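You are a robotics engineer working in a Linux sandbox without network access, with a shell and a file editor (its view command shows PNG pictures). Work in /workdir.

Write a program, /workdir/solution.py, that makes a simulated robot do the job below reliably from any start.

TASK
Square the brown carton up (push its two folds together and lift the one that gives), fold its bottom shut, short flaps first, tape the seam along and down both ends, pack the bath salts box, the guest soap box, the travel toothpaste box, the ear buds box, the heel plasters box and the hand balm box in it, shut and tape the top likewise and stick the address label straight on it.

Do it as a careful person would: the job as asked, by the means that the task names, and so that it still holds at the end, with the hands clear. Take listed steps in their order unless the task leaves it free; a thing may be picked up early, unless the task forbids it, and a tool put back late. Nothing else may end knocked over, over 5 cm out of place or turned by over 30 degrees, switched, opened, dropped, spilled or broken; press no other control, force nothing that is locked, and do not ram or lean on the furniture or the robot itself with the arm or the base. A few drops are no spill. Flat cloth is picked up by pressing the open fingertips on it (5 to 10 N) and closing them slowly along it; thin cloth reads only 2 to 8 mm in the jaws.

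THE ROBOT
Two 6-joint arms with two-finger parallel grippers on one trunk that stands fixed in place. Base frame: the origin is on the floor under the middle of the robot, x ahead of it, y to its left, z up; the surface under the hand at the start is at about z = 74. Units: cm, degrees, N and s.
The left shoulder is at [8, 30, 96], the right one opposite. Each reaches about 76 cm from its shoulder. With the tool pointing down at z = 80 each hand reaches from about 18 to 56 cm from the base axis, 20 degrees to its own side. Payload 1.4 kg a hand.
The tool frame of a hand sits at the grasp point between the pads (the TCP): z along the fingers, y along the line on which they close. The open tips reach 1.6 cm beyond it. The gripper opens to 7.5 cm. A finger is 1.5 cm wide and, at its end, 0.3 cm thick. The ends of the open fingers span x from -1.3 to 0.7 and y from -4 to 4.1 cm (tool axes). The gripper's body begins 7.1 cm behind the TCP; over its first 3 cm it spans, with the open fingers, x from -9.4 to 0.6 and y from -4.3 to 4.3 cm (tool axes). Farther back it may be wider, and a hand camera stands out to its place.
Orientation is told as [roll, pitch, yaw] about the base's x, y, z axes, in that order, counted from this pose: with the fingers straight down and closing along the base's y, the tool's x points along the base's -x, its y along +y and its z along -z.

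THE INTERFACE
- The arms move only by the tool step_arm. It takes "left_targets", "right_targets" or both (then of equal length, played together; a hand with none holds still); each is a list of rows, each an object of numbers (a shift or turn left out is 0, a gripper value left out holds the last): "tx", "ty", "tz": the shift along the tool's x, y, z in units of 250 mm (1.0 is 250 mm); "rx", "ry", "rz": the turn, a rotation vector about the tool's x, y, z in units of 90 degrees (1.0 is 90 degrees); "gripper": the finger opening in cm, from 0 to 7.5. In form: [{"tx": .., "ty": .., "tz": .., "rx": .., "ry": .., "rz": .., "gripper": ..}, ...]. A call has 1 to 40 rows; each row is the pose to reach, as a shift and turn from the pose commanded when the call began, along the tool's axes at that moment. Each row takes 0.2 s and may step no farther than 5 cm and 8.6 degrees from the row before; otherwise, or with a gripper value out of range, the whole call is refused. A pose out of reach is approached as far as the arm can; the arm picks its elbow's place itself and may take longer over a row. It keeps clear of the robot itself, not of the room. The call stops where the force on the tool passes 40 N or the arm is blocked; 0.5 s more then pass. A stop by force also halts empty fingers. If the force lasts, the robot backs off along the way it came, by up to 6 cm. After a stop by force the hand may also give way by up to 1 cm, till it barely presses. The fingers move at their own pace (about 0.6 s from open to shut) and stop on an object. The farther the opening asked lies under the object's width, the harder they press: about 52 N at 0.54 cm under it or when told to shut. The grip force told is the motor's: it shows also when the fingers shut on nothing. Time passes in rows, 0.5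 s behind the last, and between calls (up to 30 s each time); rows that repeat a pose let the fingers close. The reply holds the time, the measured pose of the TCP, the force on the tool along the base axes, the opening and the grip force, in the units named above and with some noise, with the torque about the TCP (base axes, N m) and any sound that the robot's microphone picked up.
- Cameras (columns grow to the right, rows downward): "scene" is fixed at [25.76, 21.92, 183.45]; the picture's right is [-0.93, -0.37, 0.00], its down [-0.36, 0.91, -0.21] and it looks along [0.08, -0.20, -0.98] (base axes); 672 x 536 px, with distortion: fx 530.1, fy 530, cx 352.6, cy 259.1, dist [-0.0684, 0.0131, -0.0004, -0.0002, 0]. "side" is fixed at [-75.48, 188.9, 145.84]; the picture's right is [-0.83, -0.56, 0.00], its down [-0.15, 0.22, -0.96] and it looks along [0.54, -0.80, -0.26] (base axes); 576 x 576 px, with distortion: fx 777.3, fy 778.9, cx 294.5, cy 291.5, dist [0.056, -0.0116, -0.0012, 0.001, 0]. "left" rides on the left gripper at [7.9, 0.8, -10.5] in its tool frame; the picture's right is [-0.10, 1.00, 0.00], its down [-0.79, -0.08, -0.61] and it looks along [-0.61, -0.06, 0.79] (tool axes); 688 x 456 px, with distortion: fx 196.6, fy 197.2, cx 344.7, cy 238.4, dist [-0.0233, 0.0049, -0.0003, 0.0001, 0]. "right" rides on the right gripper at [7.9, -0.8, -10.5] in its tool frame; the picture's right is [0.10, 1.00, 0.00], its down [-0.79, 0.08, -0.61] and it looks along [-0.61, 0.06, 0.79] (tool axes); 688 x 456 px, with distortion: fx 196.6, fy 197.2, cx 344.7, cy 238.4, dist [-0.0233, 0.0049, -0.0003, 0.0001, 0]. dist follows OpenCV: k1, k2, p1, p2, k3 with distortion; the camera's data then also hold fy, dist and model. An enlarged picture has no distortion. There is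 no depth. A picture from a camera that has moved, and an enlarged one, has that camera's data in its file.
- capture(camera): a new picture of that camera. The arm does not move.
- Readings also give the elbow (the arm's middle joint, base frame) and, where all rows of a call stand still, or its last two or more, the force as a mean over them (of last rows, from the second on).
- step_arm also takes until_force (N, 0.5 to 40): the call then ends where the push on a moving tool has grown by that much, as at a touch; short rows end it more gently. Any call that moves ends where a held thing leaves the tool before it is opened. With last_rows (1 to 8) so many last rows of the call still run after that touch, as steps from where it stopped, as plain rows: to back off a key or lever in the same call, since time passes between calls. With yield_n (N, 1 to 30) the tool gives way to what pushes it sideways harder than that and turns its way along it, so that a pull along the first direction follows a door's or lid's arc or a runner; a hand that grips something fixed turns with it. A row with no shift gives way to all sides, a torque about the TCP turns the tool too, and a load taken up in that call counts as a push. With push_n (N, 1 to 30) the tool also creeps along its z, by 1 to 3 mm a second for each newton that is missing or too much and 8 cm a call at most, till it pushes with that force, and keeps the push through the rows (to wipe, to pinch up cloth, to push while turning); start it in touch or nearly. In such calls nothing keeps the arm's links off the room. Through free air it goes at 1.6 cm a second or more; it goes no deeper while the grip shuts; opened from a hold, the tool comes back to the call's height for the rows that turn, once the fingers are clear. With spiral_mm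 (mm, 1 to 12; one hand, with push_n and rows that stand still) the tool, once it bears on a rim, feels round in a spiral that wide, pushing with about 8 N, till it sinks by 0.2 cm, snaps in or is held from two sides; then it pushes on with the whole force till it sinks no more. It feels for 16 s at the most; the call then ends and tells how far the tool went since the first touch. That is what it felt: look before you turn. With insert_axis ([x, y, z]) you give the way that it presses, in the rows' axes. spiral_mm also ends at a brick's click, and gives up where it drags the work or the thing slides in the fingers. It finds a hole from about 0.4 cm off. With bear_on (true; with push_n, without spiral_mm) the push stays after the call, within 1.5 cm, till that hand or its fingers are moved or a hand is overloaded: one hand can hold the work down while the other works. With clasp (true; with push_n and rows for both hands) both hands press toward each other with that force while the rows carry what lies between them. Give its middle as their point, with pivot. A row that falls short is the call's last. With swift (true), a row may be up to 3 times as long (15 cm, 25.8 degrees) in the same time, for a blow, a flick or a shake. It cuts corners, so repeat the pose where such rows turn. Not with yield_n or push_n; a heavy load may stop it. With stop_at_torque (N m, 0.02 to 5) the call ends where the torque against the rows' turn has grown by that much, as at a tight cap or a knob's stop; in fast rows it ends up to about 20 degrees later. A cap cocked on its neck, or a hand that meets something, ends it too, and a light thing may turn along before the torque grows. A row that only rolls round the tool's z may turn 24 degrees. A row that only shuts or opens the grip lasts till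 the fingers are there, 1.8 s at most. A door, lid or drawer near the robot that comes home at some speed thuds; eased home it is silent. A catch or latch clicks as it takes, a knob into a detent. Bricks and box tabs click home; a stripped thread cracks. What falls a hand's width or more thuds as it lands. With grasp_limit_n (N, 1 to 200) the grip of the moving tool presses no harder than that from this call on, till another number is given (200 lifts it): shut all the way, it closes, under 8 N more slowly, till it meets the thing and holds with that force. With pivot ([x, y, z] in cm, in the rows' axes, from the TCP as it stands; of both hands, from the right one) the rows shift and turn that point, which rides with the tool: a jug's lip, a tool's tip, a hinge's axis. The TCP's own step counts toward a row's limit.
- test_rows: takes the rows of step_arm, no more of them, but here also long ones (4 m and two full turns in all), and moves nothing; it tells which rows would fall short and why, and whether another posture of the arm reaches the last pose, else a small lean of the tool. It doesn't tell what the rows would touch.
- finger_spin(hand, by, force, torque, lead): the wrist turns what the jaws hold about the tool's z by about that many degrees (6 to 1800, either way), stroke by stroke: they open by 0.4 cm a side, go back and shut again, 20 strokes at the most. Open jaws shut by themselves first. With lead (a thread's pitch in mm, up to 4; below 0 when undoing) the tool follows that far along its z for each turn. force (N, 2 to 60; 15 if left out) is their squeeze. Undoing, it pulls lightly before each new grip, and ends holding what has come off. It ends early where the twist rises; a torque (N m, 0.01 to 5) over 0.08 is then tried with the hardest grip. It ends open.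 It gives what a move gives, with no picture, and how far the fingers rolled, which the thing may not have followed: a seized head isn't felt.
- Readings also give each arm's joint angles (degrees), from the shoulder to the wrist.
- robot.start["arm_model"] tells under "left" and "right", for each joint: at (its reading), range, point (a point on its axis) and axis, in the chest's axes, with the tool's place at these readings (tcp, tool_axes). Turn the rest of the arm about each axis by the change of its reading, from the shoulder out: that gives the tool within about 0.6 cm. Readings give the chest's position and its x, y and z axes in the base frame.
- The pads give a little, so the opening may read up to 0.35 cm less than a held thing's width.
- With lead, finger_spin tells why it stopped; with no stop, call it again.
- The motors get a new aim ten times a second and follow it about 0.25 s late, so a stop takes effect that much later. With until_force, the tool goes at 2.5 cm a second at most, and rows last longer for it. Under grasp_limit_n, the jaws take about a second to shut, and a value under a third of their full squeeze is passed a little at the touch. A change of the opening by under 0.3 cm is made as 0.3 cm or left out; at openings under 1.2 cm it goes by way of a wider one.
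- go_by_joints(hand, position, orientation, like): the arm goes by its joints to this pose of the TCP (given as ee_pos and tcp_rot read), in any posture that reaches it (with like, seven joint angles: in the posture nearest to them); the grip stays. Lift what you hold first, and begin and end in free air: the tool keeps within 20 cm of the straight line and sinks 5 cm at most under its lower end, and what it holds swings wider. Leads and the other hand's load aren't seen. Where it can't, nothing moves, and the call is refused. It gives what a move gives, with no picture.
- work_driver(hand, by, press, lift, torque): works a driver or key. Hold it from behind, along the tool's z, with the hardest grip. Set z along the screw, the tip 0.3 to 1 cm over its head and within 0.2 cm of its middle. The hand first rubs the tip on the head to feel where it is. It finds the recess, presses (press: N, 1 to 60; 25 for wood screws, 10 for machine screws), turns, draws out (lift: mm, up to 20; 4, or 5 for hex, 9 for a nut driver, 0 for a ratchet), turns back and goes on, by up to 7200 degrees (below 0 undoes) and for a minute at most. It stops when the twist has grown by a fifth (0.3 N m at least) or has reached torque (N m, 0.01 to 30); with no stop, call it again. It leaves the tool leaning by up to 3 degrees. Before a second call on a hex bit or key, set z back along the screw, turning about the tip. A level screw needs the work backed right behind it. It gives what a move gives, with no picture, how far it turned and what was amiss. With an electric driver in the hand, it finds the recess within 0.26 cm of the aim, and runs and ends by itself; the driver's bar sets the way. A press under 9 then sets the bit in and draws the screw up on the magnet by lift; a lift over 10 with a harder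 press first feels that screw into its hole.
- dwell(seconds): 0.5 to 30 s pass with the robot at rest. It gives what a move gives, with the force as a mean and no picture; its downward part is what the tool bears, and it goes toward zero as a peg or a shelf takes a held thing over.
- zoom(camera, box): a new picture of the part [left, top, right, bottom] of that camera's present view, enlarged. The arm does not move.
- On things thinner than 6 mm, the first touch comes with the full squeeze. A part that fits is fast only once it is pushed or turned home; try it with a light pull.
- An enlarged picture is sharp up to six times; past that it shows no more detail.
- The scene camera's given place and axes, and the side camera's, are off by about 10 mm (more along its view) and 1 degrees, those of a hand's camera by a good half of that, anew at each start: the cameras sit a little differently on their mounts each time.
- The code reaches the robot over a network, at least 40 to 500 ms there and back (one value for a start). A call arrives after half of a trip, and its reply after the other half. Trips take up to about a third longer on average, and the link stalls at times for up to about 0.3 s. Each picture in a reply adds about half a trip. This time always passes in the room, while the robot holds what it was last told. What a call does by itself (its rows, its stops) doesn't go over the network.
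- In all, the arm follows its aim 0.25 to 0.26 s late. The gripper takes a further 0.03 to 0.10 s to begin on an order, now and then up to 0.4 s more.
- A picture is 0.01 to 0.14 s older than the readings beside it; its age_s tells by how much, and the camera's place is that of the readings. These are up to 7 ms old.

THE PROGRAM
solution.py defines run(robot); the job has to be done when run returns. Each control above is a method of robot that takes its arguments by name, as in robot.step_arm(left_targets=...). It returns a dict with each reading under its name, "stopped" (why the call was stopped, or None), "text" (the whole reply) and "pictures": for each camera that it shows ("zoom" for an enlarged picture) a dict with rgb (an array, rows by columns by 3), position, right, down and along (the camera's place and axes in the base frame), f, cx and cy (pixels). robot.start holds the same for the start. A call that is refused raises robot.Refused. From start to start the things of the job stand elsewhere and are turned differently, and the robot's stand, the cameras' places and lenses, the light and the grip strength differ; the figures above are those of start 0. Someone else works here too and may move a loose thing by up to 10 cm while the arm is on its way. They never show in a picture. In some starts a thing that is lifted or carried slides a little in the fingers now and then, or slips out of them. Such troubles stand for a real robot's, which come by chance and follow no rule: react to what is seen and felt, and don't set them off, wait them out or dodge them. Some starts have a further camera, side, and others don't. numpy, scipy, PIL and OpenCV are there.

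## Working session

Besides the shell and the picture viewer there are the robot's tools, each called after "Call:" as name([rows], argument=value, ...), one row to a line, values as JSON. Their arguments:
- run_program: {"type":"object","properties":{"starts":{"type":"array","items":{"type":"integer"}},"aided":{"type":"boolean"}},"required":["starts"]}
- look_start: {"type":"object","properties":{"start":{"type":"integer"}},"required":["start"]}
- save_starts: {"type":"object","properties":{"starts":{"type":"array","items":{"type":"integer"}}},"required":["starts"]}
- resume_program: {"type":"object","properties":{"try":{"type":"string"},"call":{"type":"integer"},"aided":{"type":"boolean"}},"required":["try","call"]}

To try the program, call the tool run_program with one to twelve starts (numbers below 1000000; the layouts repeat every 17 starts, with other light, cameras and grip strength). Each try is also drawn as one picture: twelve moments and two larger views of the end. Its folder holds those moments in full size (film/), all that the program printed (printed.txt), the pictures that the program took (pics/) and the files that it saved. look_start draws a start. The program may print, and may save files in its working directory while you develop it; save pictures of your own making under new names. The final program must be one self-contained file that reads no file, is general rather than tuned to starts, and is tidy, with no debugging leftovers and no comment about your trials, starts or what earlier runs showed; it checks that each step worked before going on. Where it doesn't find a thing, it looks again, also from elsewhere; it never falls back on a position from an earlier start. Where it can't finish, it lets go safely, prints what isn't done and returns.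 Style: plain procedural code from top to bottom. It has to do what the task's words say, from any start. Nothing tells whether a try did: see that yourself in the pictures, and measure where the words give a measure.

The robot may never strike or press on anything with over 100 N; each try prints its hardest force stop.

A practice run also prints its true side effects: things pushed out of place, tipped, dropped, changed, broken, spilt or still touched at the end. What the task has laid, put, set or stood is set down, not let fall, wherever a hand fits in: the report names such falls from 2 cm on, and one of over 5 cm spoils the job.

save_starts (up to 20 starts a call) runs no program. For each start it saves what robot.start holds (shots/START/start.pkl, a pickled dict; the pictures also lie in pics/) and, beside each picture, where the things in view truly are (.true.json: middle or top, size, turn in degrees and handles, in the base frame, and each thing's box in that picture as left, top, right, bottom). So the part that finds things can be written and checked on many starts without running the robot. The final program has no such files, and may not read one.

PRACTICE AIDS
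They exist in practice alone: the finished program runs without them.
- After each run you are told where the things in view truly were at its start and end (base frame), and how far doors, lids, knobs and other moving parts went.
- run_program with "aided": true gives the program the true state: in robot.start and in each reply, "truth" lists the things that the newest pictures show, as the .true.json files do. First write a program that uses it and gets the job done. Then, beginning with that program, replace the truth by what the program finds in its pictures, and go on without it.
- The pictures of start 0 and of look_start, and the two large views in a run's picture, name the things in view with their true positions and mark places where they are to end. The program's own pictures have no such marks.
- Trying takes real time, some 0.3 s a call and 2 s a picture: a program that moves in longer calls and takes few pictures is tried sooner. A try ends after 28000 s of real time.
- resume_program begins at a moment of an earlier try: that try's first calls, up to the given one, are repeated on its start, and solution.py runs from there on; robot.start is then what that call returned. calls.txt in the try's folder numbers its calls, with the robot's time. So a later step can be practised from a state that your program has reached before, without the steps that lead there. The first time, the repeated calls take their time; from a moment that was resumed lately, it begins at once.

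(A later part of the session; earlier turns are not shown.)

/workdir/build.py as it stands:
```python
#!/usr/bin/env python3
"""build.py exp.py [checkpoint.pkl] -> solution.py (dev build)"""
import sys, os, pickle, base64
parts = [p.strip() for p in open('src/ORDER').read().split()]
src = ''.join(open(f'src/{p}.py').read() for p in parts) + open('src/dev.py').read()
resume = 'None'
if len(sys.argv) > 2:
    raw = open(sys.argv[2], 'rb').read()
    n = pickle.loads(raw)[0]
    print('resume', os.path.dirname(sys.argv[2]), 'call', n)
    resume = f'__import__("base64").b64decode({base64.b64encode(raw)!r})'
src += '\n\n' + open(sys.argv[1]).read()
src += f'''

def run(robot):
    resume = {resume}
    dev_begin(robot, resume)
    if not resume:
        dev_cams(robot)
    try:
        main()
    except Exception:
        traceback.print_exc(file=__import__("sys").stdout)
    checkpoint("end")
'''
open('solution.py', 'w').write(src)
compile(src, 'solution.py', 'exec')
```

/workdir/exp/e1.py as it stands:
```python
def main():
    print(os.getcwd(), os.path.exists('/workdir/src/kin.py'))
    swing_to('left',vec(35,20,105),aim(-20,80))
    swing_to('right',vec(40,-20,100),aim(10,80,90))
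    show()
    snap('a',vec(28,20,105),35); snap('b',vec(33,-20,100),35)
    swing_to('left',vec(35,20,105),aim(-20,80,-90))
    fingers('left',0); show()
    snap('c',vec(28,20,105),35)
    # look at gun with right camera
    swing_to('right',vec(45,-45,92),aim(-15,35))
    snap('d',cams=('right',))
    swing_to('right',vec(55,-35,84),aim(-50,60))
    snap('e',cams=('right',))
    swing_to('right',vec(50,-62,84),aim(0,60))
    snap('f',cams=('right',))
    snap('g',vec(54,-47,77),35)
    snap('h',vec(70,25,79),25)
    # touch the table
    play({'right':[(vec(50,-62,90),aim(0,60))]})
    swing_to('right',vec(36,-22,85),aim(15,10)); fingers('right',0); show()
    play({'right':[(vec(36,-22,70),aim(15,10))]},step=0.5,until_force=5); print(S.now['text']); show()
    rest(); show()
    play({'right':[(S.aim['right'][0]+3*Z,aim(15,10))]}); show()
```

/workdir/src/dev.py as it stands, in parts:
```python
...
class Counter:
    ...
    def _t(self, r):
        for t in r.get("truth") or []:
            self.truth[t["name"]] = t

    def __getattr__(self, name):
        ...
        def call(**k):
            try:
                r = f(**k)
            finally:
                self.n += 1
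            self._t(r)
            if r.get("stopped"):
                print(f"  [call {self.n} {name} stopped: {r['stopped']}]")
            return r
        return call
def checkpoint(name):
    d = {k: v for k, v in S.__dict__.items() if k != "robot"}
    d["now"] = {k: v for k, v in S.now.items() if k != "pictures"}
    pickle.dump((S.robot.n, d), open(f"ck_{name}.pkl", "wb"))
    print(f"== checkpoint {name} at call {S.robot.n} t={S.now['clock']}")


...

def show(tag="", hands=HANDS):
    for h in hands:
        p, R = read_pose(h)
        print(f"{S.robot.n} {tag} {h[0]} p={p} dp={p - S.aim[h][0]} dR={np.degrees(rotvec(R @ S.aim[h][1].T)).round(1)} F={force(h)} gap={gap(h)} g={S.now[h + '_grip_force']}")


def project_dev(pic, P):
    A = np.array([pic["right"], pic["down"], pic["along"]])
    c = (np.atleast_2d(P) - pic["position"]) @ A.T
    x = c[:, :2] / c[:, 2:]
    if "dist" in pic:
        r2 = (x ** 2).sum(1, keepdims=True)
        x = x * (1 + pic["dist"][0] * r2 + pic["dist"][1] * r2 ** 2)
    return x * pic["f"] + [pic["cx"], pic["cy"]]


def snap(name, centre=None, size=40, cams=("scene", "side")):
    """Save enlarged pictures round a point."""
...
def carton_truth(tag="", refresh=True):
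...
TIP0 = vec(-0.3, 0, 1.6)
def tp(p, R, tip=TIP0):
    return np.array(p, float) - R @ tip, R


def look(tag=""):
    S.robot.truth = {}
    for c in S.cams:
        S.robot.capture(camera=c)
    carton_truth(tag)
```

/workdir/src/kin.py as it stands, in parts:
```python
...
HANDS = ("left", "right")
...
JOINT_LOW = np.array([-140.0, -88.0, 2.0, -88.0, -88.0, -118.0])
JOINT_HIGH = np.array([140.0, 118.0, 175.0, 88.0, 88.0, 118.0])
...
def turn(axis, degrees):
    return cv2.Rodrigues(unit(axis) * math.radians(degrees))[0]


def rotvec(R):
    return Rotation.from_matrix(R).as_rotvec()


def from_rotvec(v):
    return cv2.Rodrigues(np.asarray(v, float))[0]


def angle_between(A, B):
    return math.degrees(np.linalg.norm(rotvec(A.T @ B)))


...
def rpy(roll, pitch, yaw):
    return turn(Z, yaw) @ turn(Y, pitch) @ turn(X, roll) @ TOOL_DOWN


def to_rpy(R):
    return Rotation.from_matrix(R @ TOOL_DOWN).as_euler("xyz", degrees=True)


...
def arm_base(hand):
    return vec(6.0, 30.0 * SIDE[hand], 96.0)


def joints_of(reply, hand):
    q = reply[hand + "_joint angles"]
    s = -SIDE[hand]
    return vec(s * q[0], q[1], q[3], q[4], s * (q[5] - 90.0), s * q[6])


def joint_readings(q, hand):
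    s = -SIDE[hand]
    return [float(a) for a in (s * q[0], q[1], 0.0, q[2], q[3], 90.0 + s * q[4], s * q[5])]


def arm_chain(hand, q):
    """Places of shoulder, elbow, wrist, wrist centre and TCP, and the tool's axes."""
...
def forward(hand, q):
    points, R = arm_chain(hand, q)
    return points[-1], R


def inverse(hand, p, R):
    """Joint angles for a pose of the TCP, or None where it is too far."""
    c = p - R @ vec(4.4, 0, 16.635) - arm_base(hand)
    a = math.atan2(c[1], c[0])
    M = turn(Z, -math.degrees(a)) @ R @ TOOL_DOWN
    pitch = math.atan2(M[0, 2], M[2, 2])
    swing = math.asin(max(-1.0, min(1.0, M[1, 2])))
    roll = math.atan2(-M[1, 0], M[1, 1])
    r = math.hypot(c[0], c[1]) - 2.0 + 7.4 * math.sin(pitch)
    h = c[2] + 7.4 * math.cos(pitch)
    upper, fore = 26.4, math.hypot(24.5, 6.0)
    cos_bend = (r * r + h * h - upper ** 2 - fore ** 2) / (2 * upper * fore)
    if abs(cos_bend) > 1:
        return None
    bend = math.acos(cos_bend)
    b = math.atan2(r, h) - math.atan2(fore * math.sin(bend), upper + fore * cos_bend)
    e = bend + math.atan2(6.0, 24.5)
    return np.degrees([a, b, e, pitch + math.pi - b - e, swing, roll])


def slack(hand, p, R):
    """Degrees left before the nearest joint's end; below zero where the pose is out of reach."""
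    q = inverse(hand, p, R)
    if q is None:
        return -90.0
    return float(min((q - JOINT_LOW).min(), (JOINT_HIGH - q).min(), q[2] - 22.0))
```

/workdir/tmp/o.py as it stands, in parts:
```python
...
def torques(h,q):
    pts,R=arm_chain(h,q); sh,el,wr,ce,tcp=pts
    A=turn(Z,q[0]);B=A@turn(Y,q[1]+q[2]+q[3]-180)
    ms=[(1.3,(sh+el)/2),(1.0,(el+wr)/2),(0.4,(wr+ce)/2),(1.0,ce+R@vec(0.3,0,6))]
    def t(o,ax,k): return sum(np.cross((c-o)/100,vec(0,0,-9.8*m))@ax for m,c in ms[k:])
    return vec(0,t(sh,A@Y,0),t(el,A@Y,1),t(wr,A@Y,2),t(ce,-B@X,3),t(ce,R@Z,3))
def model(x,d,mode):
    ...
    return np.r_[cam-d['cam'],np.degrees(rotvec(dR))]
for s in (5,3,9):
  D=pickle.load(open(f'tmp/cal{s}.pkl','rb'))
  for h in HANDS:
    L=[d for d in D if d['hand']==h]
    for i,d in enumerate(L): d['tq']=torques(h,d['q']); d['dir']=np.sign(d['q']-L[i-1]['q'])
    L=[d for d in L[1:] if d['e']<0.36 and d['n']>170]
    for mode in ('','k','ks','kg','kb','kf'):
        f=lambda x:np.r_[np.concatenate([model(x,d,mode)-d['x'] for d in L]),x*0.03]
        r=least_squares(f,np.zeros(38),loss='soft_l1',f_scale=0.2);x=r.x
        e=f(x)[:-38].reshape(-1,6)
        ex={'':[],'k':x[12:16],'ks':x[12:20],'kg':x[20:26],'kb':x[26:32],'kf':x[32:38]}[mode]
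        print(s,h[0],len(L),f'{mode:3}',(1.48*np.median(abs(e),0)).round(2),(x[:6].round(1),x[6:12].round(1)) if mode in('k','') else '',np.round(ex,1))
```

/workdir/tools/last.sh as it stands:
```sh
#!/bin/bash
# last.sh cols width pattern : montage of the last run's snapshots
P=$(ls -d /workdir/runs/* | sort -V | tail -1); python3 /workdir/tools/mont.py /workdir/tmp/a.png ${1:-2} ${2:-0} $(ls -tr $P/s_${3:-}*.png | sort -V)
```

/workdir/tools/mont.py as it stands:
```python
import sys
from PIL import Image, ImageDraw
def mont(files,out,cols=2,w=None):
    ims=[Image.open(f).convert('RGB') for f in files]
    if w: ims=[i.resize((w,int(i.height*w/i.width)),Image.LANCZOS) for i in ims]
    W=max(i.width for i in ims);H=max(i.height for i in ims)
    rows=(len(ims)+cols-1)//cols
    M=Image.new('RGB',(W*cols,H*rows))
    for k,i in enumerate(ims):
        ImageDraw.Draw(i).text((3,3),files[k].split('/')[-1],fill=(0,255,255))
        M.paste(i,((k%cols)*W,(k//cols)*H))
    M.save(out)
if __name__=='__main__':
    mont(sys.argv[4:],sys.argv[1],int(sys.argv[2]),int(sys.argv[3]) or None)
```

```bash
cd /workdir; python3 - <<'EOF'
s=open('tmp/o.py').read()
s=s[:s.index("for s in (5,3,9):")]+'''
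out={}
for s in (5,3,9):
  D=pickle.load(open(f'tmp/cal{s}.pkl','rb'));out[s]={}
  for h in HANDS:
    L=[d for d in D if d['hand']==h and d['e']<0.36 and d['n']>170]
    for d in L: d['tq']=torques(h,d['q'])
    w=np.full(38,0.1);w[:6]=0.05;w[6:12]=0.15
    f=lambda x:np.r_[np.concatenate([model(x,d,'b')-d['x'] for d in L]),x*w]
    x=least_squares(f,np.zeros(38),loss='soft_l1',f_scale=0.2).x
    out[s][h]=np.r_[x[:12],x[26:32]].round(2).tolist()
print(out)
open('src/dev.py','a').write(f"\\n\\nDEV_FLAW = {out!r}\\n")
'''
exec(s)
EOF
cat > src/motion.py <<'EOF'


# ---------------------------------------------------------------- moving the arms

class State:
    """What the program knows: the robot, its last readings and what has been measured."""


S = State()


class Trouble(Exception):
    """A step did not work and cannot be made good."""


def begin(robot):
    S.robot = robot
    S.now = robot.start
    S.flaw = {hand: np.zeros(18) for hand in HANDS}
    S.sent = {hand: read_pose(hand) for hand in HANDS}


def read_pose(hand):
    return np.array(S.now[hand + "_ee_pos"], float), rpy(*S.now[hand + "_tcp_rot"])


def to_true(hand, pose, flaw=None):
    """Where the tool truly is when the motors read this pose.

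    A flaw holds six joint offsets, the camera mount's shift and turn, and the arm base's."""
    flaw = S.flaw[hand] if flaw is None else flaw
    p, R = forward(hand, inverse(hand, *pose, stretch=True) + flaw[:6])
    tilt = from_rotvec(np.radians(flaw[15:18]))
    return arm_base(hand) + flaw[12:15] + tilt @ (p - arm_base(hand)), tilt @ R


def true_joints(hand, pose, stretch=False):
    """The joint readings that put the tool truly at this pose."""
    flaw = S.flaw[hand]
    tilt = from_rotvec(np.radians(flaw[15:18])).T
    p = arm_base(hand) + tilt @ (pose[0] - arm_base(hand) - flaw[12:15])
    q = inverse(hand, p, tilt @ pose[1], stretch)
    return None if q is None else q - flaw[:6]


def to_read(hand, pose):
    return forward(hand, true_joints(hand, pose, stretch=True))


def slack(hand, pose):
    """Degrees left before the nearest joint's end; below zero where the pose is out of reach."""
    q = true_joints(hand, pose)
    if q is None:
        return -90.0
    return float(min((q - JOINT_LOW).min(), (JOINT_HIGH - q).min(), q[2] - 22.0))


def where(hand):
    return to_true(hand, read_pose(hand))


def aimed(hand):
    return to_true(hand, S.sent[hand])


def gap(hand):
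    return S.now[hand + "_finger_gap"]


def force(hand):
    return np.array(S.now[hand + "_ft_force"], float)


def between(a, b, t):
    """The pose a fraction t of the way from pose a to pose b."""
    return a[0] + t * (b[0] - a[0]), a[1] @ from_rotvec(t * rotvec(a[1].T @ b[1]))


def as_row(origin, pose):
    shift = origin[1].T @ (pose[0] - origin[0]) / 25.0
    spin = rotvec(origin[1].T @ pose[1]) / (math.pi / 2)
    return dict(zip(("tx", "ty", "tz", "rx", "ry", "rz"), map(float, (*shift, *spin))))


def move(left=None, right=None, step=2.0, swing=6.0, grip=None, hold=0, **options):
    """Lead the hands through lists of true poses; true if nothing stopped them."""
    paths = {hand: path for hand, path in (("left", left), ("right", right)) if path}
    rows = {hand: [] for hand in paths}
    last = {hand: aimed(hand) for hand in paths}
    for k in range(max(len(path) for path in paths.values())):
        goal = {hand: path[min(k, len(path) - 1)] for hand, path in paths.items()}
        count = max(max(np.linalg.norm(goal[h][0] - last[h][0]) / step,
                        angle_between(goal[h][1], last[h][1]) / swing) for h in paths)
        count = max(1, math.ceil(count - 1e-6))
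        for hand in paths:
            rows[hand] += [to_read(hand, between(last[hand], goal[hand], (i + 1) / count))
                           for i in range(count)]
        last = goal
    return play({hand: poses + poses[-1:] * hold for hand, poses in rows.items()}, grip, **options)


def play(rows, grip=None, **options):
    """Send poses, as the motors read them, in as few calls as they allow."""
    total = len(next(iter(rows.values())))
    first = 0
    while first < total:
        end = min(total, first + 40)
        for hand in rows:
            for k in range(first + 1, end):
                if angle_between(S.sent[hand][1], rows[hand][k][1]) > 150:
                    end = k
                    break
        call = {}
        for hand in rows:
            call[hand + "_targets"] = [as_row(S.sent[hand], pose) for pose in rows[hand][first:end]]
            if grip and hand in grip:
                call[hand + "_targets"][0]["gripper"] = float(grip[hand])
        S.now = S.robot.step_arm(**call, **options)
        for hand in rows:
            if S.now["stopped"]:
                S.sent[hand] = nearest_on([S.sent[hand]] + rows[hand][first:end], read_pose(hand))
            else:
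                S.sent[hand] = rows[hand][end - 1]
        if S.now["stopped"]:
            return False
        first = end
    return True


def nearest_on(path, pose):
    """The pose on a path that lies nearest to the given one."""
    options = [between(a, b, t) for a, b in zip(path, path[1:]) for t in np.linspace(0, 1, 11)]
    return min(options, key=lambda o: np.linalg.norm(o[0] - pose[0]) + 0.1 * angle_between(o[1], pose[1]))


def swing_to(hand, pose):
    """Go by the joints, through free air."""
    q = true_joints(hand, pose, stretch=True)
    p, R = forward(hand, q)
    S.now = S.robot.go_by_joints(hand=hand, position=[float(a) for a in p],
                                 orientation=[float(a) for a in to_rpy(R)], like=joint_readings(q, hand))
    S.sent[hand] = read_pose(hand) if S.now["stopped"] else (p, R)
    return not S.now["stopped"]


def fingers(hand, opening, rows=4, **options):
    return play({hand: [S.sent[hand]] * rows}, {hand: opening}, **options)


def rest(seconds=0.5):
    S.now = S.robot.dwell(seconds=seconds)


def settle(tolerance=0.15, **goals):
    """Make up for what the soft joints fall short of these poses, in free air."""
    for _ in range(4):
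        paths = {}
        for hand, goal in goals.items():
            p, R = where(hand)
            if np.linalg.norm(goal[0] - p) > tolerance or angle_between(goal[1], R) > 6 * tolerance:
                sent = aimed(hand)
                paths[hand] = [(sent[0] + 0.9 * (goal[0] - p),
                                from_rotvec(0.9 * rotvec(goal[1] @ R.T)) @ sent[1])]
        if not paths:
            return
        move(**paths)
EOF
python3 - <<'EOF'
s=open('/workdir/src/kin.py').read()
s=s.replace('def inverse(hand, p, R):\n    """Joint angles for a pose of the TCP, or None where it is too far."""','def inverse(hand, p, R, stretch=False):\n    """Joint angles for a pose of the TCP; where it is too far, None or the stretched arm\'s."""')
s=s.replace('''    if abs(cos_bend) > 1:
        return None
''','''    if abs(cos_bend) > 1:
        if not stretch:
            return None
        cos_bend = math.copysign(1.0, cos_bend)
''')
s=s[:s.index('\n\ndef slack')]
open('/workdir/src/kin.py','w').write(s)
s=open('/workdir/src/dev.py').read()
a=s.index('def show(');b=s.index('def project_dev')
s=s[:a]+'''def show(tag="", hands=HANDS):
    for h in hands:
        p, R = where(h); a = aimed(h)
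        print(f"{S.robot.n} {tag} {h[0]} tip={(p + R @ TIP0).round(1)} lag={(a[0] - p).round(1)} F={force(h).round(0)} gap={gap(h)}".replace("  ", " "))


'''+s[b:]
s+='''

def dev_flaw(n):
    S.flaw = {h: np.array(DEV_FLAW[n][h]) for h in HANDS}
'''
s=s.replace('print(f"  [call {self.n} {name} stopped: {r[\'stopped\']}]")','print(f"  [call {self.n} {name}: {r[\'stopped\'][:110]}]")')
s=s.replace('''            self._t(r)
''','''            self._t(r)
            for key in r:
                if "sound" in key or "heard" in key: print(f"  [call {self.n} {key}: {r[key]}]")
''')
open('/workdir/src/dev.py','w').write(s)
EOF
cat > exp/e3.py <<'EOF'
def main():
    dev_flaw(3)
    c=S.robot.truth['brown carton']; C=np.array(c['centre']); C[2]=74
    u=turn(Z,c['yaw'])@X   # toward right fold
    A=C-11*u; B=C+11*u
    G=turn(Z,c['yaw']+90)
    RL=G@rpy(-20,0,0); RR=G@rpy(35,0,0)
    play({h:[S.sent[h]]*4 for h in HANDS},{'left':0,'right':0})
    swing_to('left',tp(A-1.5*u+8*Z,RL)); swing_to('right',tp(B+16.5*u+8*Z,RR))
    gl,gr=tp(A-1.5*u+1.0*Z,RL),tp(B+16.8*u+1.0*Z,RR)
    move([gl],[gr]); show(); settle(left=gl,right=gr); show('settled')
    for z in (-0.5,-1.5):
        move([tp(A-1.5*u+z*Z,RL)],[tp(B+16.8*u+z*Z,RR)],step=0.5); show(z)
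    move([tp(A+0.0*u-0.3*Z,RL)],[tp(B+13.5*u-0.3*Z,RR)],step=0.3); show('in')
    look(); snap('0',B+15*u,20)
    checkpoint('in')
    for k,th in enumerate([10,25,50,75,90]):
        t=math.radians(th)
        move(right=[tp(B+13.0*(math.cos(t)*u+math.sin(t)*Z),RR)],step=0.7); show(th,['right']); carton_truth()
        if k in (1,4): snap(f'{k+1}',C-5*Y+5*Z,50)
    checkpoint('sq')
    p,R=aimed('right')
    move(right=[(p+9*u,R)],step=0.7); show(); carton_truth()
    rest(3); look(); snap('9',C-5*Y+5*Z,50)
EOF
python3 build.py exp/e3.py
```

```text
{5: {'left': [-0.37, 0.13, 0.82, -1.18, -1.64, -0.31, 1.19, -0.23, -1.32, -0.06, -0.0, 0.06, 0.01, -0.23, 0.19, 0.16, -0.29, -0.09], 'right': [-0.0, -0.76, 1.48, -2.72, 0.21, -0.03, -0.72, 0.24, -0.02, 0.11, -0.7, -0.03, -0.35, 0.16, 0.3, -0.46, -0.4, -0.0]}, 3: {'left': [-0.04, 1.27, -0.53, -0.17, -0.16, 4.14, -0.69, 0.56, 1.04, -0.71, -0.46, 0.21, -0.27, -0.14, 0.3, -0.04, -0.35, -0.01], 'right': [0.4, -0.1, 1.24, -0.88, 0.87, 7.08, -1.11, 0.29, 1.06, 0.18, -0.32, 0.37, 0.14, -0.72, 0.14, -0.07, -0.9, 0.1]}, 9: {'left': [-0.42, -0.06, 0.19, -1.52, -2.53, -2.87, -0.1, -0.01, -0.28, 0.16, 0.13, -0.23, -0.69, -0.29, -0.0, 0.26, -0.51, -0.1], 'right': [0.34, 0.07, 0.73, -1.53, 1.29, -1.33, 1.68, 0.33, -1.1, -0.52, 0.34, -0.24, -0.14, 0.26, 0.32, -0.21, -0.09, 0.08]}}
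```

Call:
run_program(starts=[3], aided=true)

```text
start 3: the program ran to its end; ended at 47 s after 30 calls; force stops 0; side effects: parcel right is still touched; parcel left is still touched; picture: runs/007_start3/film.png
truly, at the start (base frame, cm): brown carton middle [43.6, 1.1, 74.2], turned -86.0 degrees; bath salts box middle [46.0, 23.7, 76.0], turned 5.0 degrees; brown carton inside top [39.2, 0.8, 81.8], turned -86.0 degrees; guest soap box middle [47.3, 33.7, 75.5], turned 4.0 degrees; travel toothpaste box middle [63.1, 9.1, 75.4], turned -94.0 degrees; ear buds box middle [66.1, -11.2, 75.9], turned 135.0 degrees; heel plasters box middle [33.7, 30.7, 75.2], turned 24.0 degrees; hand balm box middle [33.7, -32.5, 76.0], turned 17.0 degrees; address label middle [58.7, 35.6, 81.5], turned -112.0 degrees; brown carton back bottom flap middle [35.7, -14.4, 75.1], turned to 0.0 degrees (shut 90.0, open 0.0); brown carton back wall middle [44.6, -13.8, 75.1], turned to 178.0 degrees (shut 90.0, open 0.0); brown carton front bottom flap middle [34.8, 0.6, 74.2], turned to 0.0 degrees (shut 90.0, open 0.0); brown carton left bottom flap middle [34.9, 4.1, 74.8], turned to 0.0 degrees (shut 90.0, open 0.0); brown carton left wall middle [43.4, 4.6, 74.8], turned to 2.0 degrees (shut 90.0, open 0.0); brown carton back top flap middle [53.5, -13.3, 75.1], turned to 0.0 degrees (shut 90.0, open 0.0); brown carton front top flap middle [52.5, 1.7, 74.2], turned to 0.0 degrees (shut 90.0, open 0.0)
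truly, at the end (base frame, cm): brown carton middle [43.1, 4.1, 77.8], turned -88.0 degrees; bath salts box middle [46.0, 23.7, 76.0], turned 5.0 degrees; brown carton inside top [38.5, 6.4, 85.0], turned -88.0 degrees; guest soap box middle [47.3, 33.7, 75.5], turned 4.0 degrees; travel toothpaste box middle [63.1, 9.1, 75.4], turned -94.0 degrees; ear buds box middle [66.1, -11.2, 75.9], turned 135.0 degrees; heel plasters box middle [33.7, 30.7, 75.2], turned 24.0 degrees; hand balm box middle [33.7, -32.5, 76.0], turned 17.0 degrees; address label middle [58.7, 35.6, 81.5], turned -112.0 degrees; brown carton left wall middle [43.0, 7.6, 77.3], turned to 2.1 degrees (shut 90.0, open 0.0); brown carton right wall middle [43.7, -13.3, 84.2], turned to 2.1 degrees (shut 90.0, open 0.0); brown carton left bottom flap middle [34.5, 7.3, 77.3], turned to 0.0 degrees (shut 90.0, open 0.0); brown carton left top flap middle [51.5, 7.9, 77.3], turned to 0.0 degrees (shut 90.0, open 0.0); brown carton back wall middle [43.6, -9.8, 83.6], turned to 177.9 degrees (shut 90.0, open 0.0); brown carton right bottom flap middle [35.2, -13.6, 84.2], turned to -0.0 degrees (shut 90.0, open 0.0); brown carton back top flap middle [52.4, -9.5, 83.6], turned to 0.0 degrees (shut 90.0, open 0.0)
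truly, parts that move: brown carton back bottom flap turns from 90 (shut) to 0 (open) degrees: 0 at the start, 0 to 0 on the way, 0 at the end; brown carton back wall turns from 90 (shut) to 0 (open) degrees: 178 at the start, 177.9 to 178 on the way, 177.9 at the end; brown carton front bottom flap turns from 90 (shut) to 0 (open) degrees: 0 at the start, 0 to 0 on the way, 0 at the end; brown carton left bottom flap turns from 90 (shut) to 0 (open) degrees: 0 at the start, 0 to 0 on the way, 0 at the end; brown carton left wall turns from 90 (shut) to 0 (open) degrees: 2 at the start, 2 to 2.1 on the way, 2.1 at the end; brown carton back top flap turns from 90 (shut) to 0 (open) degrees: 0 at the start, 0 to 0 on the way, 0 at the end; brown carton front top flap turns from 90 (shut) to 0 (open) degrees: 0 at the start, 0 to 0 on the way, 0 at the end; brown carton left top flap turns from 90 (shut) to 0 (open) degrees: 0 at the start, 0 to 0 on the way, 0 at the end
4 l tip=[43.2 13.5 75.5] lag=[-0.4 0.1 -0.5] F=[ 0. -0. 1.] gap=0.0
4 r tip=[ 45.8 -26.9 75.6] lag=[-0.3 0.3 -0.6] F=[-1. -0. 2.] gap=0.0
8 settled l tip=[42.7 13.6 75. ] lag=[-0.3 0.1 -0.5] F=[-0. -1. 2.] gap=0.0
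8 settled r tip=[ 45.6 -26.7 75.2] lag=[-0.5 0.4 -1.4] F=[-3. -0. 6.] gap=0.0
9 -0.5 l tip=[42.7 13.5 73.9] lag=[ 0.  0. -0.4] F=[-4. 0. 2.] gap=0.0
9 -0.5 r tip=[ 45.7 -26.7 75.2] lag=[-0.2 0.1 -1.7] F=[-7. 1. 7.] gap=0.0
10 -1.5 l tip=[42.7 13.5 73.9] lag=[ 0.  0.1 -1.4] F=[-4. 0. 5.] gap=0.0
10 -1.5 r tip=[ 46.5 -26.7 74.9] lag=[-0.9 0.1 -2.4] F=[-2. -1. 9.] gap=0.0
11 in l tip=[42.8 12.5 74. ] lag=[ 0. -0.4 -0.3] F=[-4. 3. 2.] gap=0.0
11 in r tip=[ 46.9 -24.4 74.6] lag=[-1.5 1. -0.9] F=[ 8. -5. 2.] gap=0.0
   T  C [43.5, 1.5, 74.2] yaw -86.0 tilt 0 btf=0 bw=178 fbf=0 ftf=0 lbf=0 ltf=0 lw=2
== checkpoint in at call 15 t=18.2
16 10 r tip=[ 45.8 -24.3 75.1] lag=[-0.5 1.6 1.1] F=[ 4. -5. -3.] gap=0.0
   T  C [43.3, 1.6, 74.3] yaw -88.0 tilt 1 btf=0 bw=178 fbf=0 ftf=0 lbf=0 ltf=0 lw=2 rbf=-0
17 25 r tip=[ 45.8 -24.  78.3] lag=[-0.6 2.3 1.1] F=[ 4. -7. -3.] gap=0.0
   T  C [43.3, 1.7, 75.3] yaw -88.0 tilt 6 btf=0 bw=178 fbf=0 ftf=0 lbf=0 ltf=0 lw=2 rbf=-0
20 50 r tip=[ 46.3 -22.9 82.4] lag=[-1.2 4.5 1.4] F=[ 0. -11. -1.] gap=0.0
   T  C [43.4, 2.1, 76.5] yaw -87.0 tilt 12 btf=0 bw=178 fbf=0 ftf=0 lbf=0 ltf=0 lw=2 rbf=-0
21 75 r tip=[ 47.3 -21.3 84.9] lag=[-2.5 7.7 1.5] F=[ 3. -18.  2.] gap=0.0
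   T  C [43.7, 2.9, 77.2] yaw -85.0 tilt 16 btf=0 bw=178 fbf=0 ftf=0 lbf=0 ltf=0 lw=2 rbf=-0
22 90 r tip=[ 48.1 -20.  85.3] lag=[-3.5 9.7 1.5] F=[ -2. -22.  2.] gap=0.0
   T  C [43.9, 3.9, 77.4] yaw -84.0 tilt 17 btf=0 bw=178 fbf=0 ftf=0 lbf=0 ltf=0 lw=2 rbf=-0
== checkpoint sq at call 24 t=34.5
25 l tip=[42.7 14.5 74. ] lag=[ 0.1 -2.3 -0.3] F=[-1. 7. 5.] gap=0.0
25 r tip=[ 45.3 -20.3 86.6] lag=[-0.3 1.4 0.3] F=[-5. -2. -0.] gap=0.0
   T  C [43.1, 4.0, 77.8] yaw -88.0 tilt 19 btf=0 bw=178 fbf=0 ftf=0 lbf=0 ltf=0 lw=2 rbf=-0
   T  C [43.1, 4.0, 77.8] yaw -88.0 tilt 19 btf=0 bw=178 fbf=0 ftf=0 lbf=0 ltf=0 lw=2
== checkpoint end at call 30 t=43.7
```

```bash
cd /workdir; tools/last.sh 2 800; head -12 $(ls -d runs/* | tail -1)/printed.txt
```

```text
4 l tip=[43.2 13.5 75.5] lag=[-0.4 0.1 -0.5] F=[ 0. -0. 1.] gap=0.0
4 r tip=[ 45.8 -26.9 75.6] lag=[-0.3 0.3 -0.6] F=[-1. -0. 2.] gap=0.0
8 settled l tip=[42.7 13.6 75. ] lag=[-0.3 0.1 -0.5] F=[-0. -1. 2.] gap=0.0
8 settled r tip=[ 45.6 -26.7 75.2] lag=[-0.5 0.4 -1.4] F=[-3. -0. 6.] gap=0.0
9 -0.5 l tip=[42.7 13.5 73.9] lag=[ 0.  0. -0.4] F=[-4. 0. 2.] gap=0.0
9 -0.5 r tip=[ 45.7 -26.7 75.2] lag=[-0.2 0.1 -1.7] F=[-7. 1. 7.] gap=0.0
10 -1.5 l tip=[42.7 13.5 73.9] lag=[ 0.  0.1 -1.4] F=[-4. 0. 5.] gap=0.0
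10 -1.5 r tip=[ 46.5 -26.7 74.9] lag=[-0.9 0.1 -2.4] F=[-2. -1. 9.] gap=0.0
11 in l tip=[42.8 12.5 74. ] lag=[ 0. -0.4 -0.3] F=[-4. 3. 2.] gap=0.0
11 in r tip=[ 46.9 -24.4 74.6] lag=[-1.5 1. -0.9] F=[ 8. -5. 2.] gap=0.0
   T  C [43.5, 1.5, 74.2] yaw -86.0 tilt 0 btf=0 bw=178 fbf=0 ftf=0 lbf=0 ltf=0 lw=2
== checkpoint in at call 15 t=18.2
```

View /workdir/tmp/a.png

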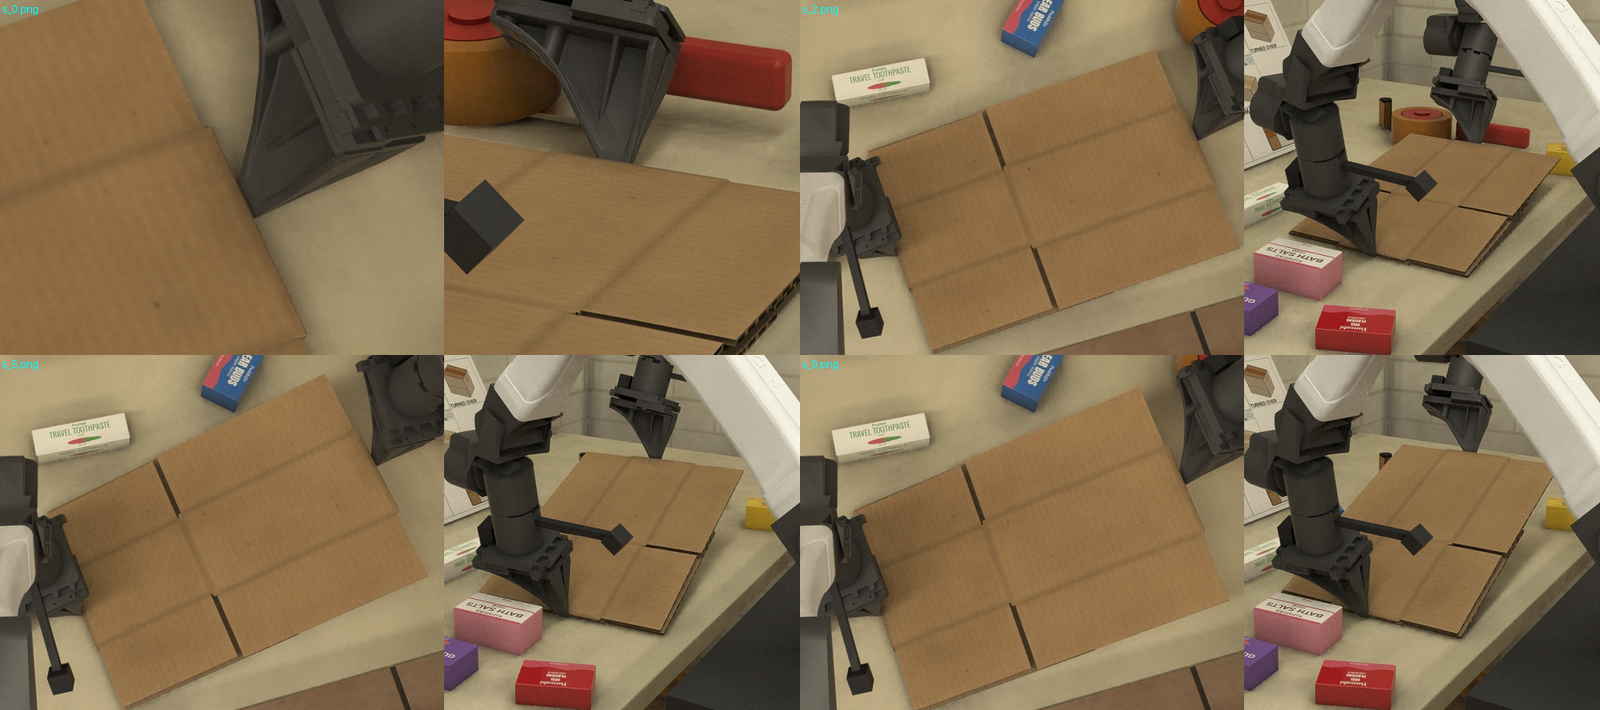

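```bash
cd /workdir; cat >> src/kin.py <<'EOF'


def jacobian(hand, q):
    """Rows for the six joints: the TCP's way (m) and turn for a radian of each."""
    (shoulder, elbow, wrist, centre, p), R = arm_chain(hand, q)
    A = turn(Z, q[0])
    joints = [(arm_base(hand), Z), (shoulder, A @ Y), (elbow, A @ Y), (wrist, A @ Y),
              (centre, -A @ turn(Y, q[1] + q[2] + q[3] - 180) @ X), (centre, R @ Z)]
    return np.array([np.r_[np.cross(axis, p - point) / 100, axis] for point, axis in joints])
EOF
cat >> src/dev.py <<'EOF'


def jlog(h):
    q = joints_of(S.now, h); qc = inverse(h, *S.sent[h], stretch=True)
    tau = jacobian(h, q) @ np.r_[force(h), S.now[h + "_ft_torque"]]
    S.__dict__.setdefault("jl", []).append((h, q, qc, tau))
EOF
cat > exp/e5.py <<'EOF'
def main():
    dev_flaw(5)
    play({h:[S.sent[h]]*4 for h in HANDS},{'left':0,'right':0})
    for tl,tr in ((0,0),(-20,20),(-30,0)):
        c=S.robot.truth['brown carton']; C=np.array(c['centre']); C[2]=74
        u=turn(Z,c['yaw'])@X; A=C-11*u; B=C+11*u; G=turn(Z,c['yaw']+90)
        RL=G@rpy(tl,-8,0); RR=G@rpy(tr,-8,0)
        swing_to('left',tp(A-1.5*u+8*Z,RL)); swing_to('right',tp(B+16.5*u+8*Z,RR))
        move([tp(A-1.5*u-0.7*Z,RL)],[tp(B+16.5*u-0.7*Z,RR)],step=1,hold=1); show('down')
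        for d in (1,3,5,7,9,11):
            move([tp(A+d*u-0.5*Z,RL)],[tp(B+(15-d)*u-0.5*Z,RR)],step=0.5,hold=2); jlog('left'); jlog('right')
            T=S.robot.truth; th=[t['now'] for k,t in T.items() if k.endswith('left wall')]
            print(d,th,T['brown carton']['tilt'],force('left'),force('right'),to_rpy(where('left')[1])[0].round(),to_rpy(where('right')[1])[0].round())
            if th[0]>10: break
        snap(f'{tl}_{tr}',C-5*Y+5*Z,50)
        if th[0]>10: break
        move([tp(A-1.5*u+0.3*Z,RL)],[tp(B+16.5*u+0.3*Z,RR)],step=1); move([tp(A-1.5*u+8*Z,RL)],[tp(B+16.5*u+8*Z,RR)])
EOF
python3 build.py exp/e5.py
```

```text
(no output)
```

Call:
run_program(starts=[5], aided=true)

```text
start 5: the program ran to its end; ended at 64 s after 40 calls; force stops 0; side effects: none; picture: runs/008_start5/film.png
truly, at the start (base frame, cm): brown carton middle [50.3, 3.5, 74.2], turned -90.0 degrees; bath salts box middle [52.3, 31.6, 76.0], turned -140.0 degrees; brown carton inside top [45.8, 3.5, 81.8], turned -90.0 degrees; guest soap box middle [43.6, 20.6, 75.5], turned 149.0 degrees; travel toothpaste box middle [70.2, 3.2, 75.4], turned -93.0 degrees; ear buds box middle [60.4, -30.4, 75.9], turned 28.0 degrees; heel plasters box middle [54.5, 46.1, 75.2], turned -149.0 degrees; hand balm box middle [46.7, -31.2, 76.0], turned -75.0 degrees; address label middle [69.8, 25.5, 81.5], turned -74.0 degrees; brown carton back bottom flap middle [41.3, -11.5, 75.1], turned to 0.0 degrees (shut 90.0, open 0.0); brown carton right bottom flap middle [41.7, -15.0, 74.4], turned to -0.0 degrees (shut 90.0, open 0.0); brown carton back wall middle [50.2, -11.5, 75.1], turned to 178.0 degrees (shut 90.0, open 0.0); brown carton front bottom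 flap middle [41.4, 3.5, 74.2], turned to 0.0 degrees (shut 90.0, open 0.0); brown carton left bottom flap middle [41.8, 7.0, 74.8], turned to 0.0 degrees (shut 90.0, open 0.0); brown carton left wall middle [50.3, 7.0, 74.8], turned to 2.0 degrees (shut 90.0, open 0.0); brown carton back top flap middle [59.1, -11.5, 75.1], turned to 0.0 degrees (shut 90.0, open 0.0)
truly, at the end (base frame, cm): brown carton middle [50.5, 2.5, 74.2], turned -93.0 degrees; bath salts box middle [52.3, 31.6, 76.0], turned -140.0 degrees; brown carton inside top [46.1, 2.8, 81.8], turned -93.0 degrees; guest soap box middle [43.6, 20.6, 75.5], turned 149.0 degrees; travel toothpaste box middle [70.2, 3.2, 75.4], turned -93.0 degrees; ear buds box middle [60.4, -30.4, 75.9], turned 28.0 degrees; heel plasters box middle [54.5, 46.1, 75.2], turned -149.0 degrees; hand balm box middle [46.7, -31.2, 76.0], turned -75.0 degrees; address label middle [69.8, 25.5, 81.5], turned -74.0 degrees; brown carton right wall middle [49.6, -16.0, 74.4], turned to 2.0 degrees (shut 90.0, open 0.0); brown carton left wall middle [50.7, 6.1, 74.8], turned to 2.0 degrees (shut 90.0, open 0.0); brown carton right bottom flap middle [41.2, -15.5, 74.4], turned to -0.0 degrees (shut 90.0, open 0.0); brown carton back wall middle [49.8, -12.4, 75.1], turned to 178.0 degrees (shut 90.0, open 0.0); brown carton left bottom flap middle [42.2, 6.4, 74.8], turned to 0.0 degrees (shut 90.0, open 0.0); brown carton back bottom flap middle [40.9, -12.0, 75.1], turned to 0.0 degrees (shut 90.0, open 0.0); brown carton left top flap middle [59.2, 5.7, 74.8], turned to 0.0 degrees (shut 90.0, open 0.0)
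truly, parts that move: brown carton back bottom flap turns from 90 (shut) to 0 (open) degrees: 0 at the start, 0 to 0 on the way, 0 at the end; brown carton right bottom flap turns from 90 (shut) to 0 (open) degrees: -0 at the start, -0 to -0 on the way, -0 at the end; brown carton back wall turns from 90 (shut) to 0 (open) degrees: 178 at the start, 178 to 178 on the way, 178 at the end; brown carton front bottom flap turns from 90 (shut) to 0 (open) degrees: 0 at the start, 0 to 0 on the way, 0 at the end; brown carton left bottom flap turns from 90 (shut) to 0 (open) degrees: 0 at the start, 0 to 0 on the way, 0 at the end; brown carton left wall turns from 90 (shut) to 0 (open) degrees: 2 at the start, 2 to 2 on the way, 2 at the end; brown carton back top flap turns from 90 (shut) to 0 (open) degrees: 0 at the start, 0 to 0 on the way, 0 at the end; brown carton left top flap turns from 90 (shut) to 0 (open) degrees: 0 at the start, 0 to 0 on the way, 0 at the end
4 down l tip=[50.6 15.8 74.2] lag=[-0.2 0.2 -0.9] F=[ 0. -0. 2.] gap=0.0
4 down r tip=[ 50.7 -24.1 74.5] lag=[-0.4 0.1 -1.2] F=[ 0. -1. 5.] gap=0.0
1 [2.0] 0 [-7.1  3.1  1.8] [-0.8 -1.8  2.4] 1.0 -3.0
3 [2.0] 0 [-6.3  8.1  1.9] [-6.7 -9.   2.7] 4.0 -5.0
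5 [2.0] 0 [-6.1 10.3  2.2] [ -6.3 -11.8   4.7] 7.0 -8.0
7 [2.0] 0 [-7.4 14.7  2.7] [ -6.4 -15.3   3.8] 10.0 -11.0
9 [2.0] 0 [-6.8 17.7  3.1] [ -6.2 -18.7   3.8] 14.0 -15.0
11 [2.0] 0 [-5.7 21.   2.3] [ -5.1 -21.1   3.7] 17.0 -18.0
17 down l tip=[50.8 16.2 74.1] lag=[-0.4 -0.1 -0.8] F=[-1. -0. 4.] gap=0.0
17 down r tip=[ 50.1 -23.9 74.6] lag=[-0.3 0. -1.3] F=[ 0. -1. 6.] gap=0.0
1 [2.0] 0 [-4.   1.8  3.7] [ 0.8 -6.3  6. ] -19.0 18.0
3 [2.0] 0 [-6.1  4.5  3.5] [ -2.1 -10.1   7.9] -18.0 15.0
5 [2.0] 0 [-7.2  8.8  4.9] [ -3.3 -13.2   8.7] -16.0 12.0
7 [2.0] 0 [-7.7 12.1  7. ] [ -7.  -16.7   9.3] -12.0 8.0
9 [2.0] 0 [-7.5 16.3  8.3] [ -7.5 -20.9  10.7] -9.0 4.0
11 [2.0] 0 [-7.5 19.5  8.8] [ -7.3 -23.2  11.1] -5.0 0.0
30 down l tip=[51.2 15.6 74.2] lag=[-0.4 0. -0.9] F=[-1. 0. 3.] gap=0.0
30 down r tip=[ 49.8 -24.3 74.5] lag=[-0.3 -0.1 -1.2] F=[-1. -1. 5.] gap=0.0
1 [2.0] 0 [0.5 1.5 3.4] [-4.9 -4.6  4.2] -30.0 -2.0
3 [2.0] 0 [-1.7  8.2  5.5] [-6.6 -9.6  3.8] -29.0 -5.0
5 [2.0] 0 [-2.8 11.4  6.4] [ -5.1 -11.6   4.9] -26.0 -9.0
7 [2.0] 0 [-5.2 15.7  9. ] [ -6.7 -14.2   3.8] -23.0 -12.0
9 [2.0] 0 [-6.3 18.4 11.1] [ -6.7 -19.3   4.3] -19.0 -15.0
11 [2.0] 0 [-8.1 22.4 12.1] [ -6.9 -22.3   2.2] -16.0 -19.0
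== checkpoint end at call 40 t=64.0
```

```bash
cd /workdir; tools/last.sh 2 800; python3 - <<'EOF'
import pickle,glob,numpy as np
np.set_printoptions(precision=2,suppress=True,linewidth=200)
n,d=pickle.load(open(sorted(glob.glob('runs/*'))[-1]+'/ck_end.pkl','rb'))
for h,q,qc,tau in d['jl'][:12]: print(h[0],np.radians(q-qc),tau)
EOF
```

```text
l [ 0.01 -0.02  0.02 -0.   -0.01  0.01] [ 0.19  0.76  2.24  1.89 -0.11  0.19]
r [-0.02 -0.02  0.    0.01  0.05 -0.02] [-0.71 -0.73 -0.05  0.37  0.41 -0.12]
l [ 0.03 -0.02  0.01  0.03 -0.06  0.03] [ 2.43  0.81  2.39  2.04 -0.83  0.45]
r [-0.04 -0.03  0.01  0.02  0.09 -0.04] [-3.35  0.45  2.26  1.96  1.2  -0.51]
l [ 0.05 -0.02  0.01  0.05 -0.1   0.04] [ 3.45  0.83  2.51  2.24 -1.14  0.52]
r [-0.06 -0.02  0.01  0.04  0.14 -0.05] [-4.6  -0.28  1.99  2.16  1.63 -0.64]
l [ 0.06 -0.02  0.03  0.08 -0.15  0.06] [ 5.13  1.28  3.33  3.04 -1.74  0.75]
r [-0.08 -0.03  0.02  0.05  0.18 -0.07] [-6.08  0.28  2.49  2.36  2.17 -0.8 ]
l [ 0.08 -0.01  0.03  0.11 -0.2   0.07] [ 6.52  1.26  3.33  3.24 -2.21  0.89]
r [-0.09 -0.02  0.02  0.08  0.23 -0.08] [-7.54  0.46  2.74  2.58  2.66 -0.95]
l [ 0.1  -0.01  0.04  0.14 -0.24  0.09] [ 8.14  1.71  3.43  3.3  -2.68  1.01]
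r [-0.11 -0.02  0.03  0.1   0.27 -0.1 ] [-8.64  0.52  2.69  2.58  3.02 -1.04]
```

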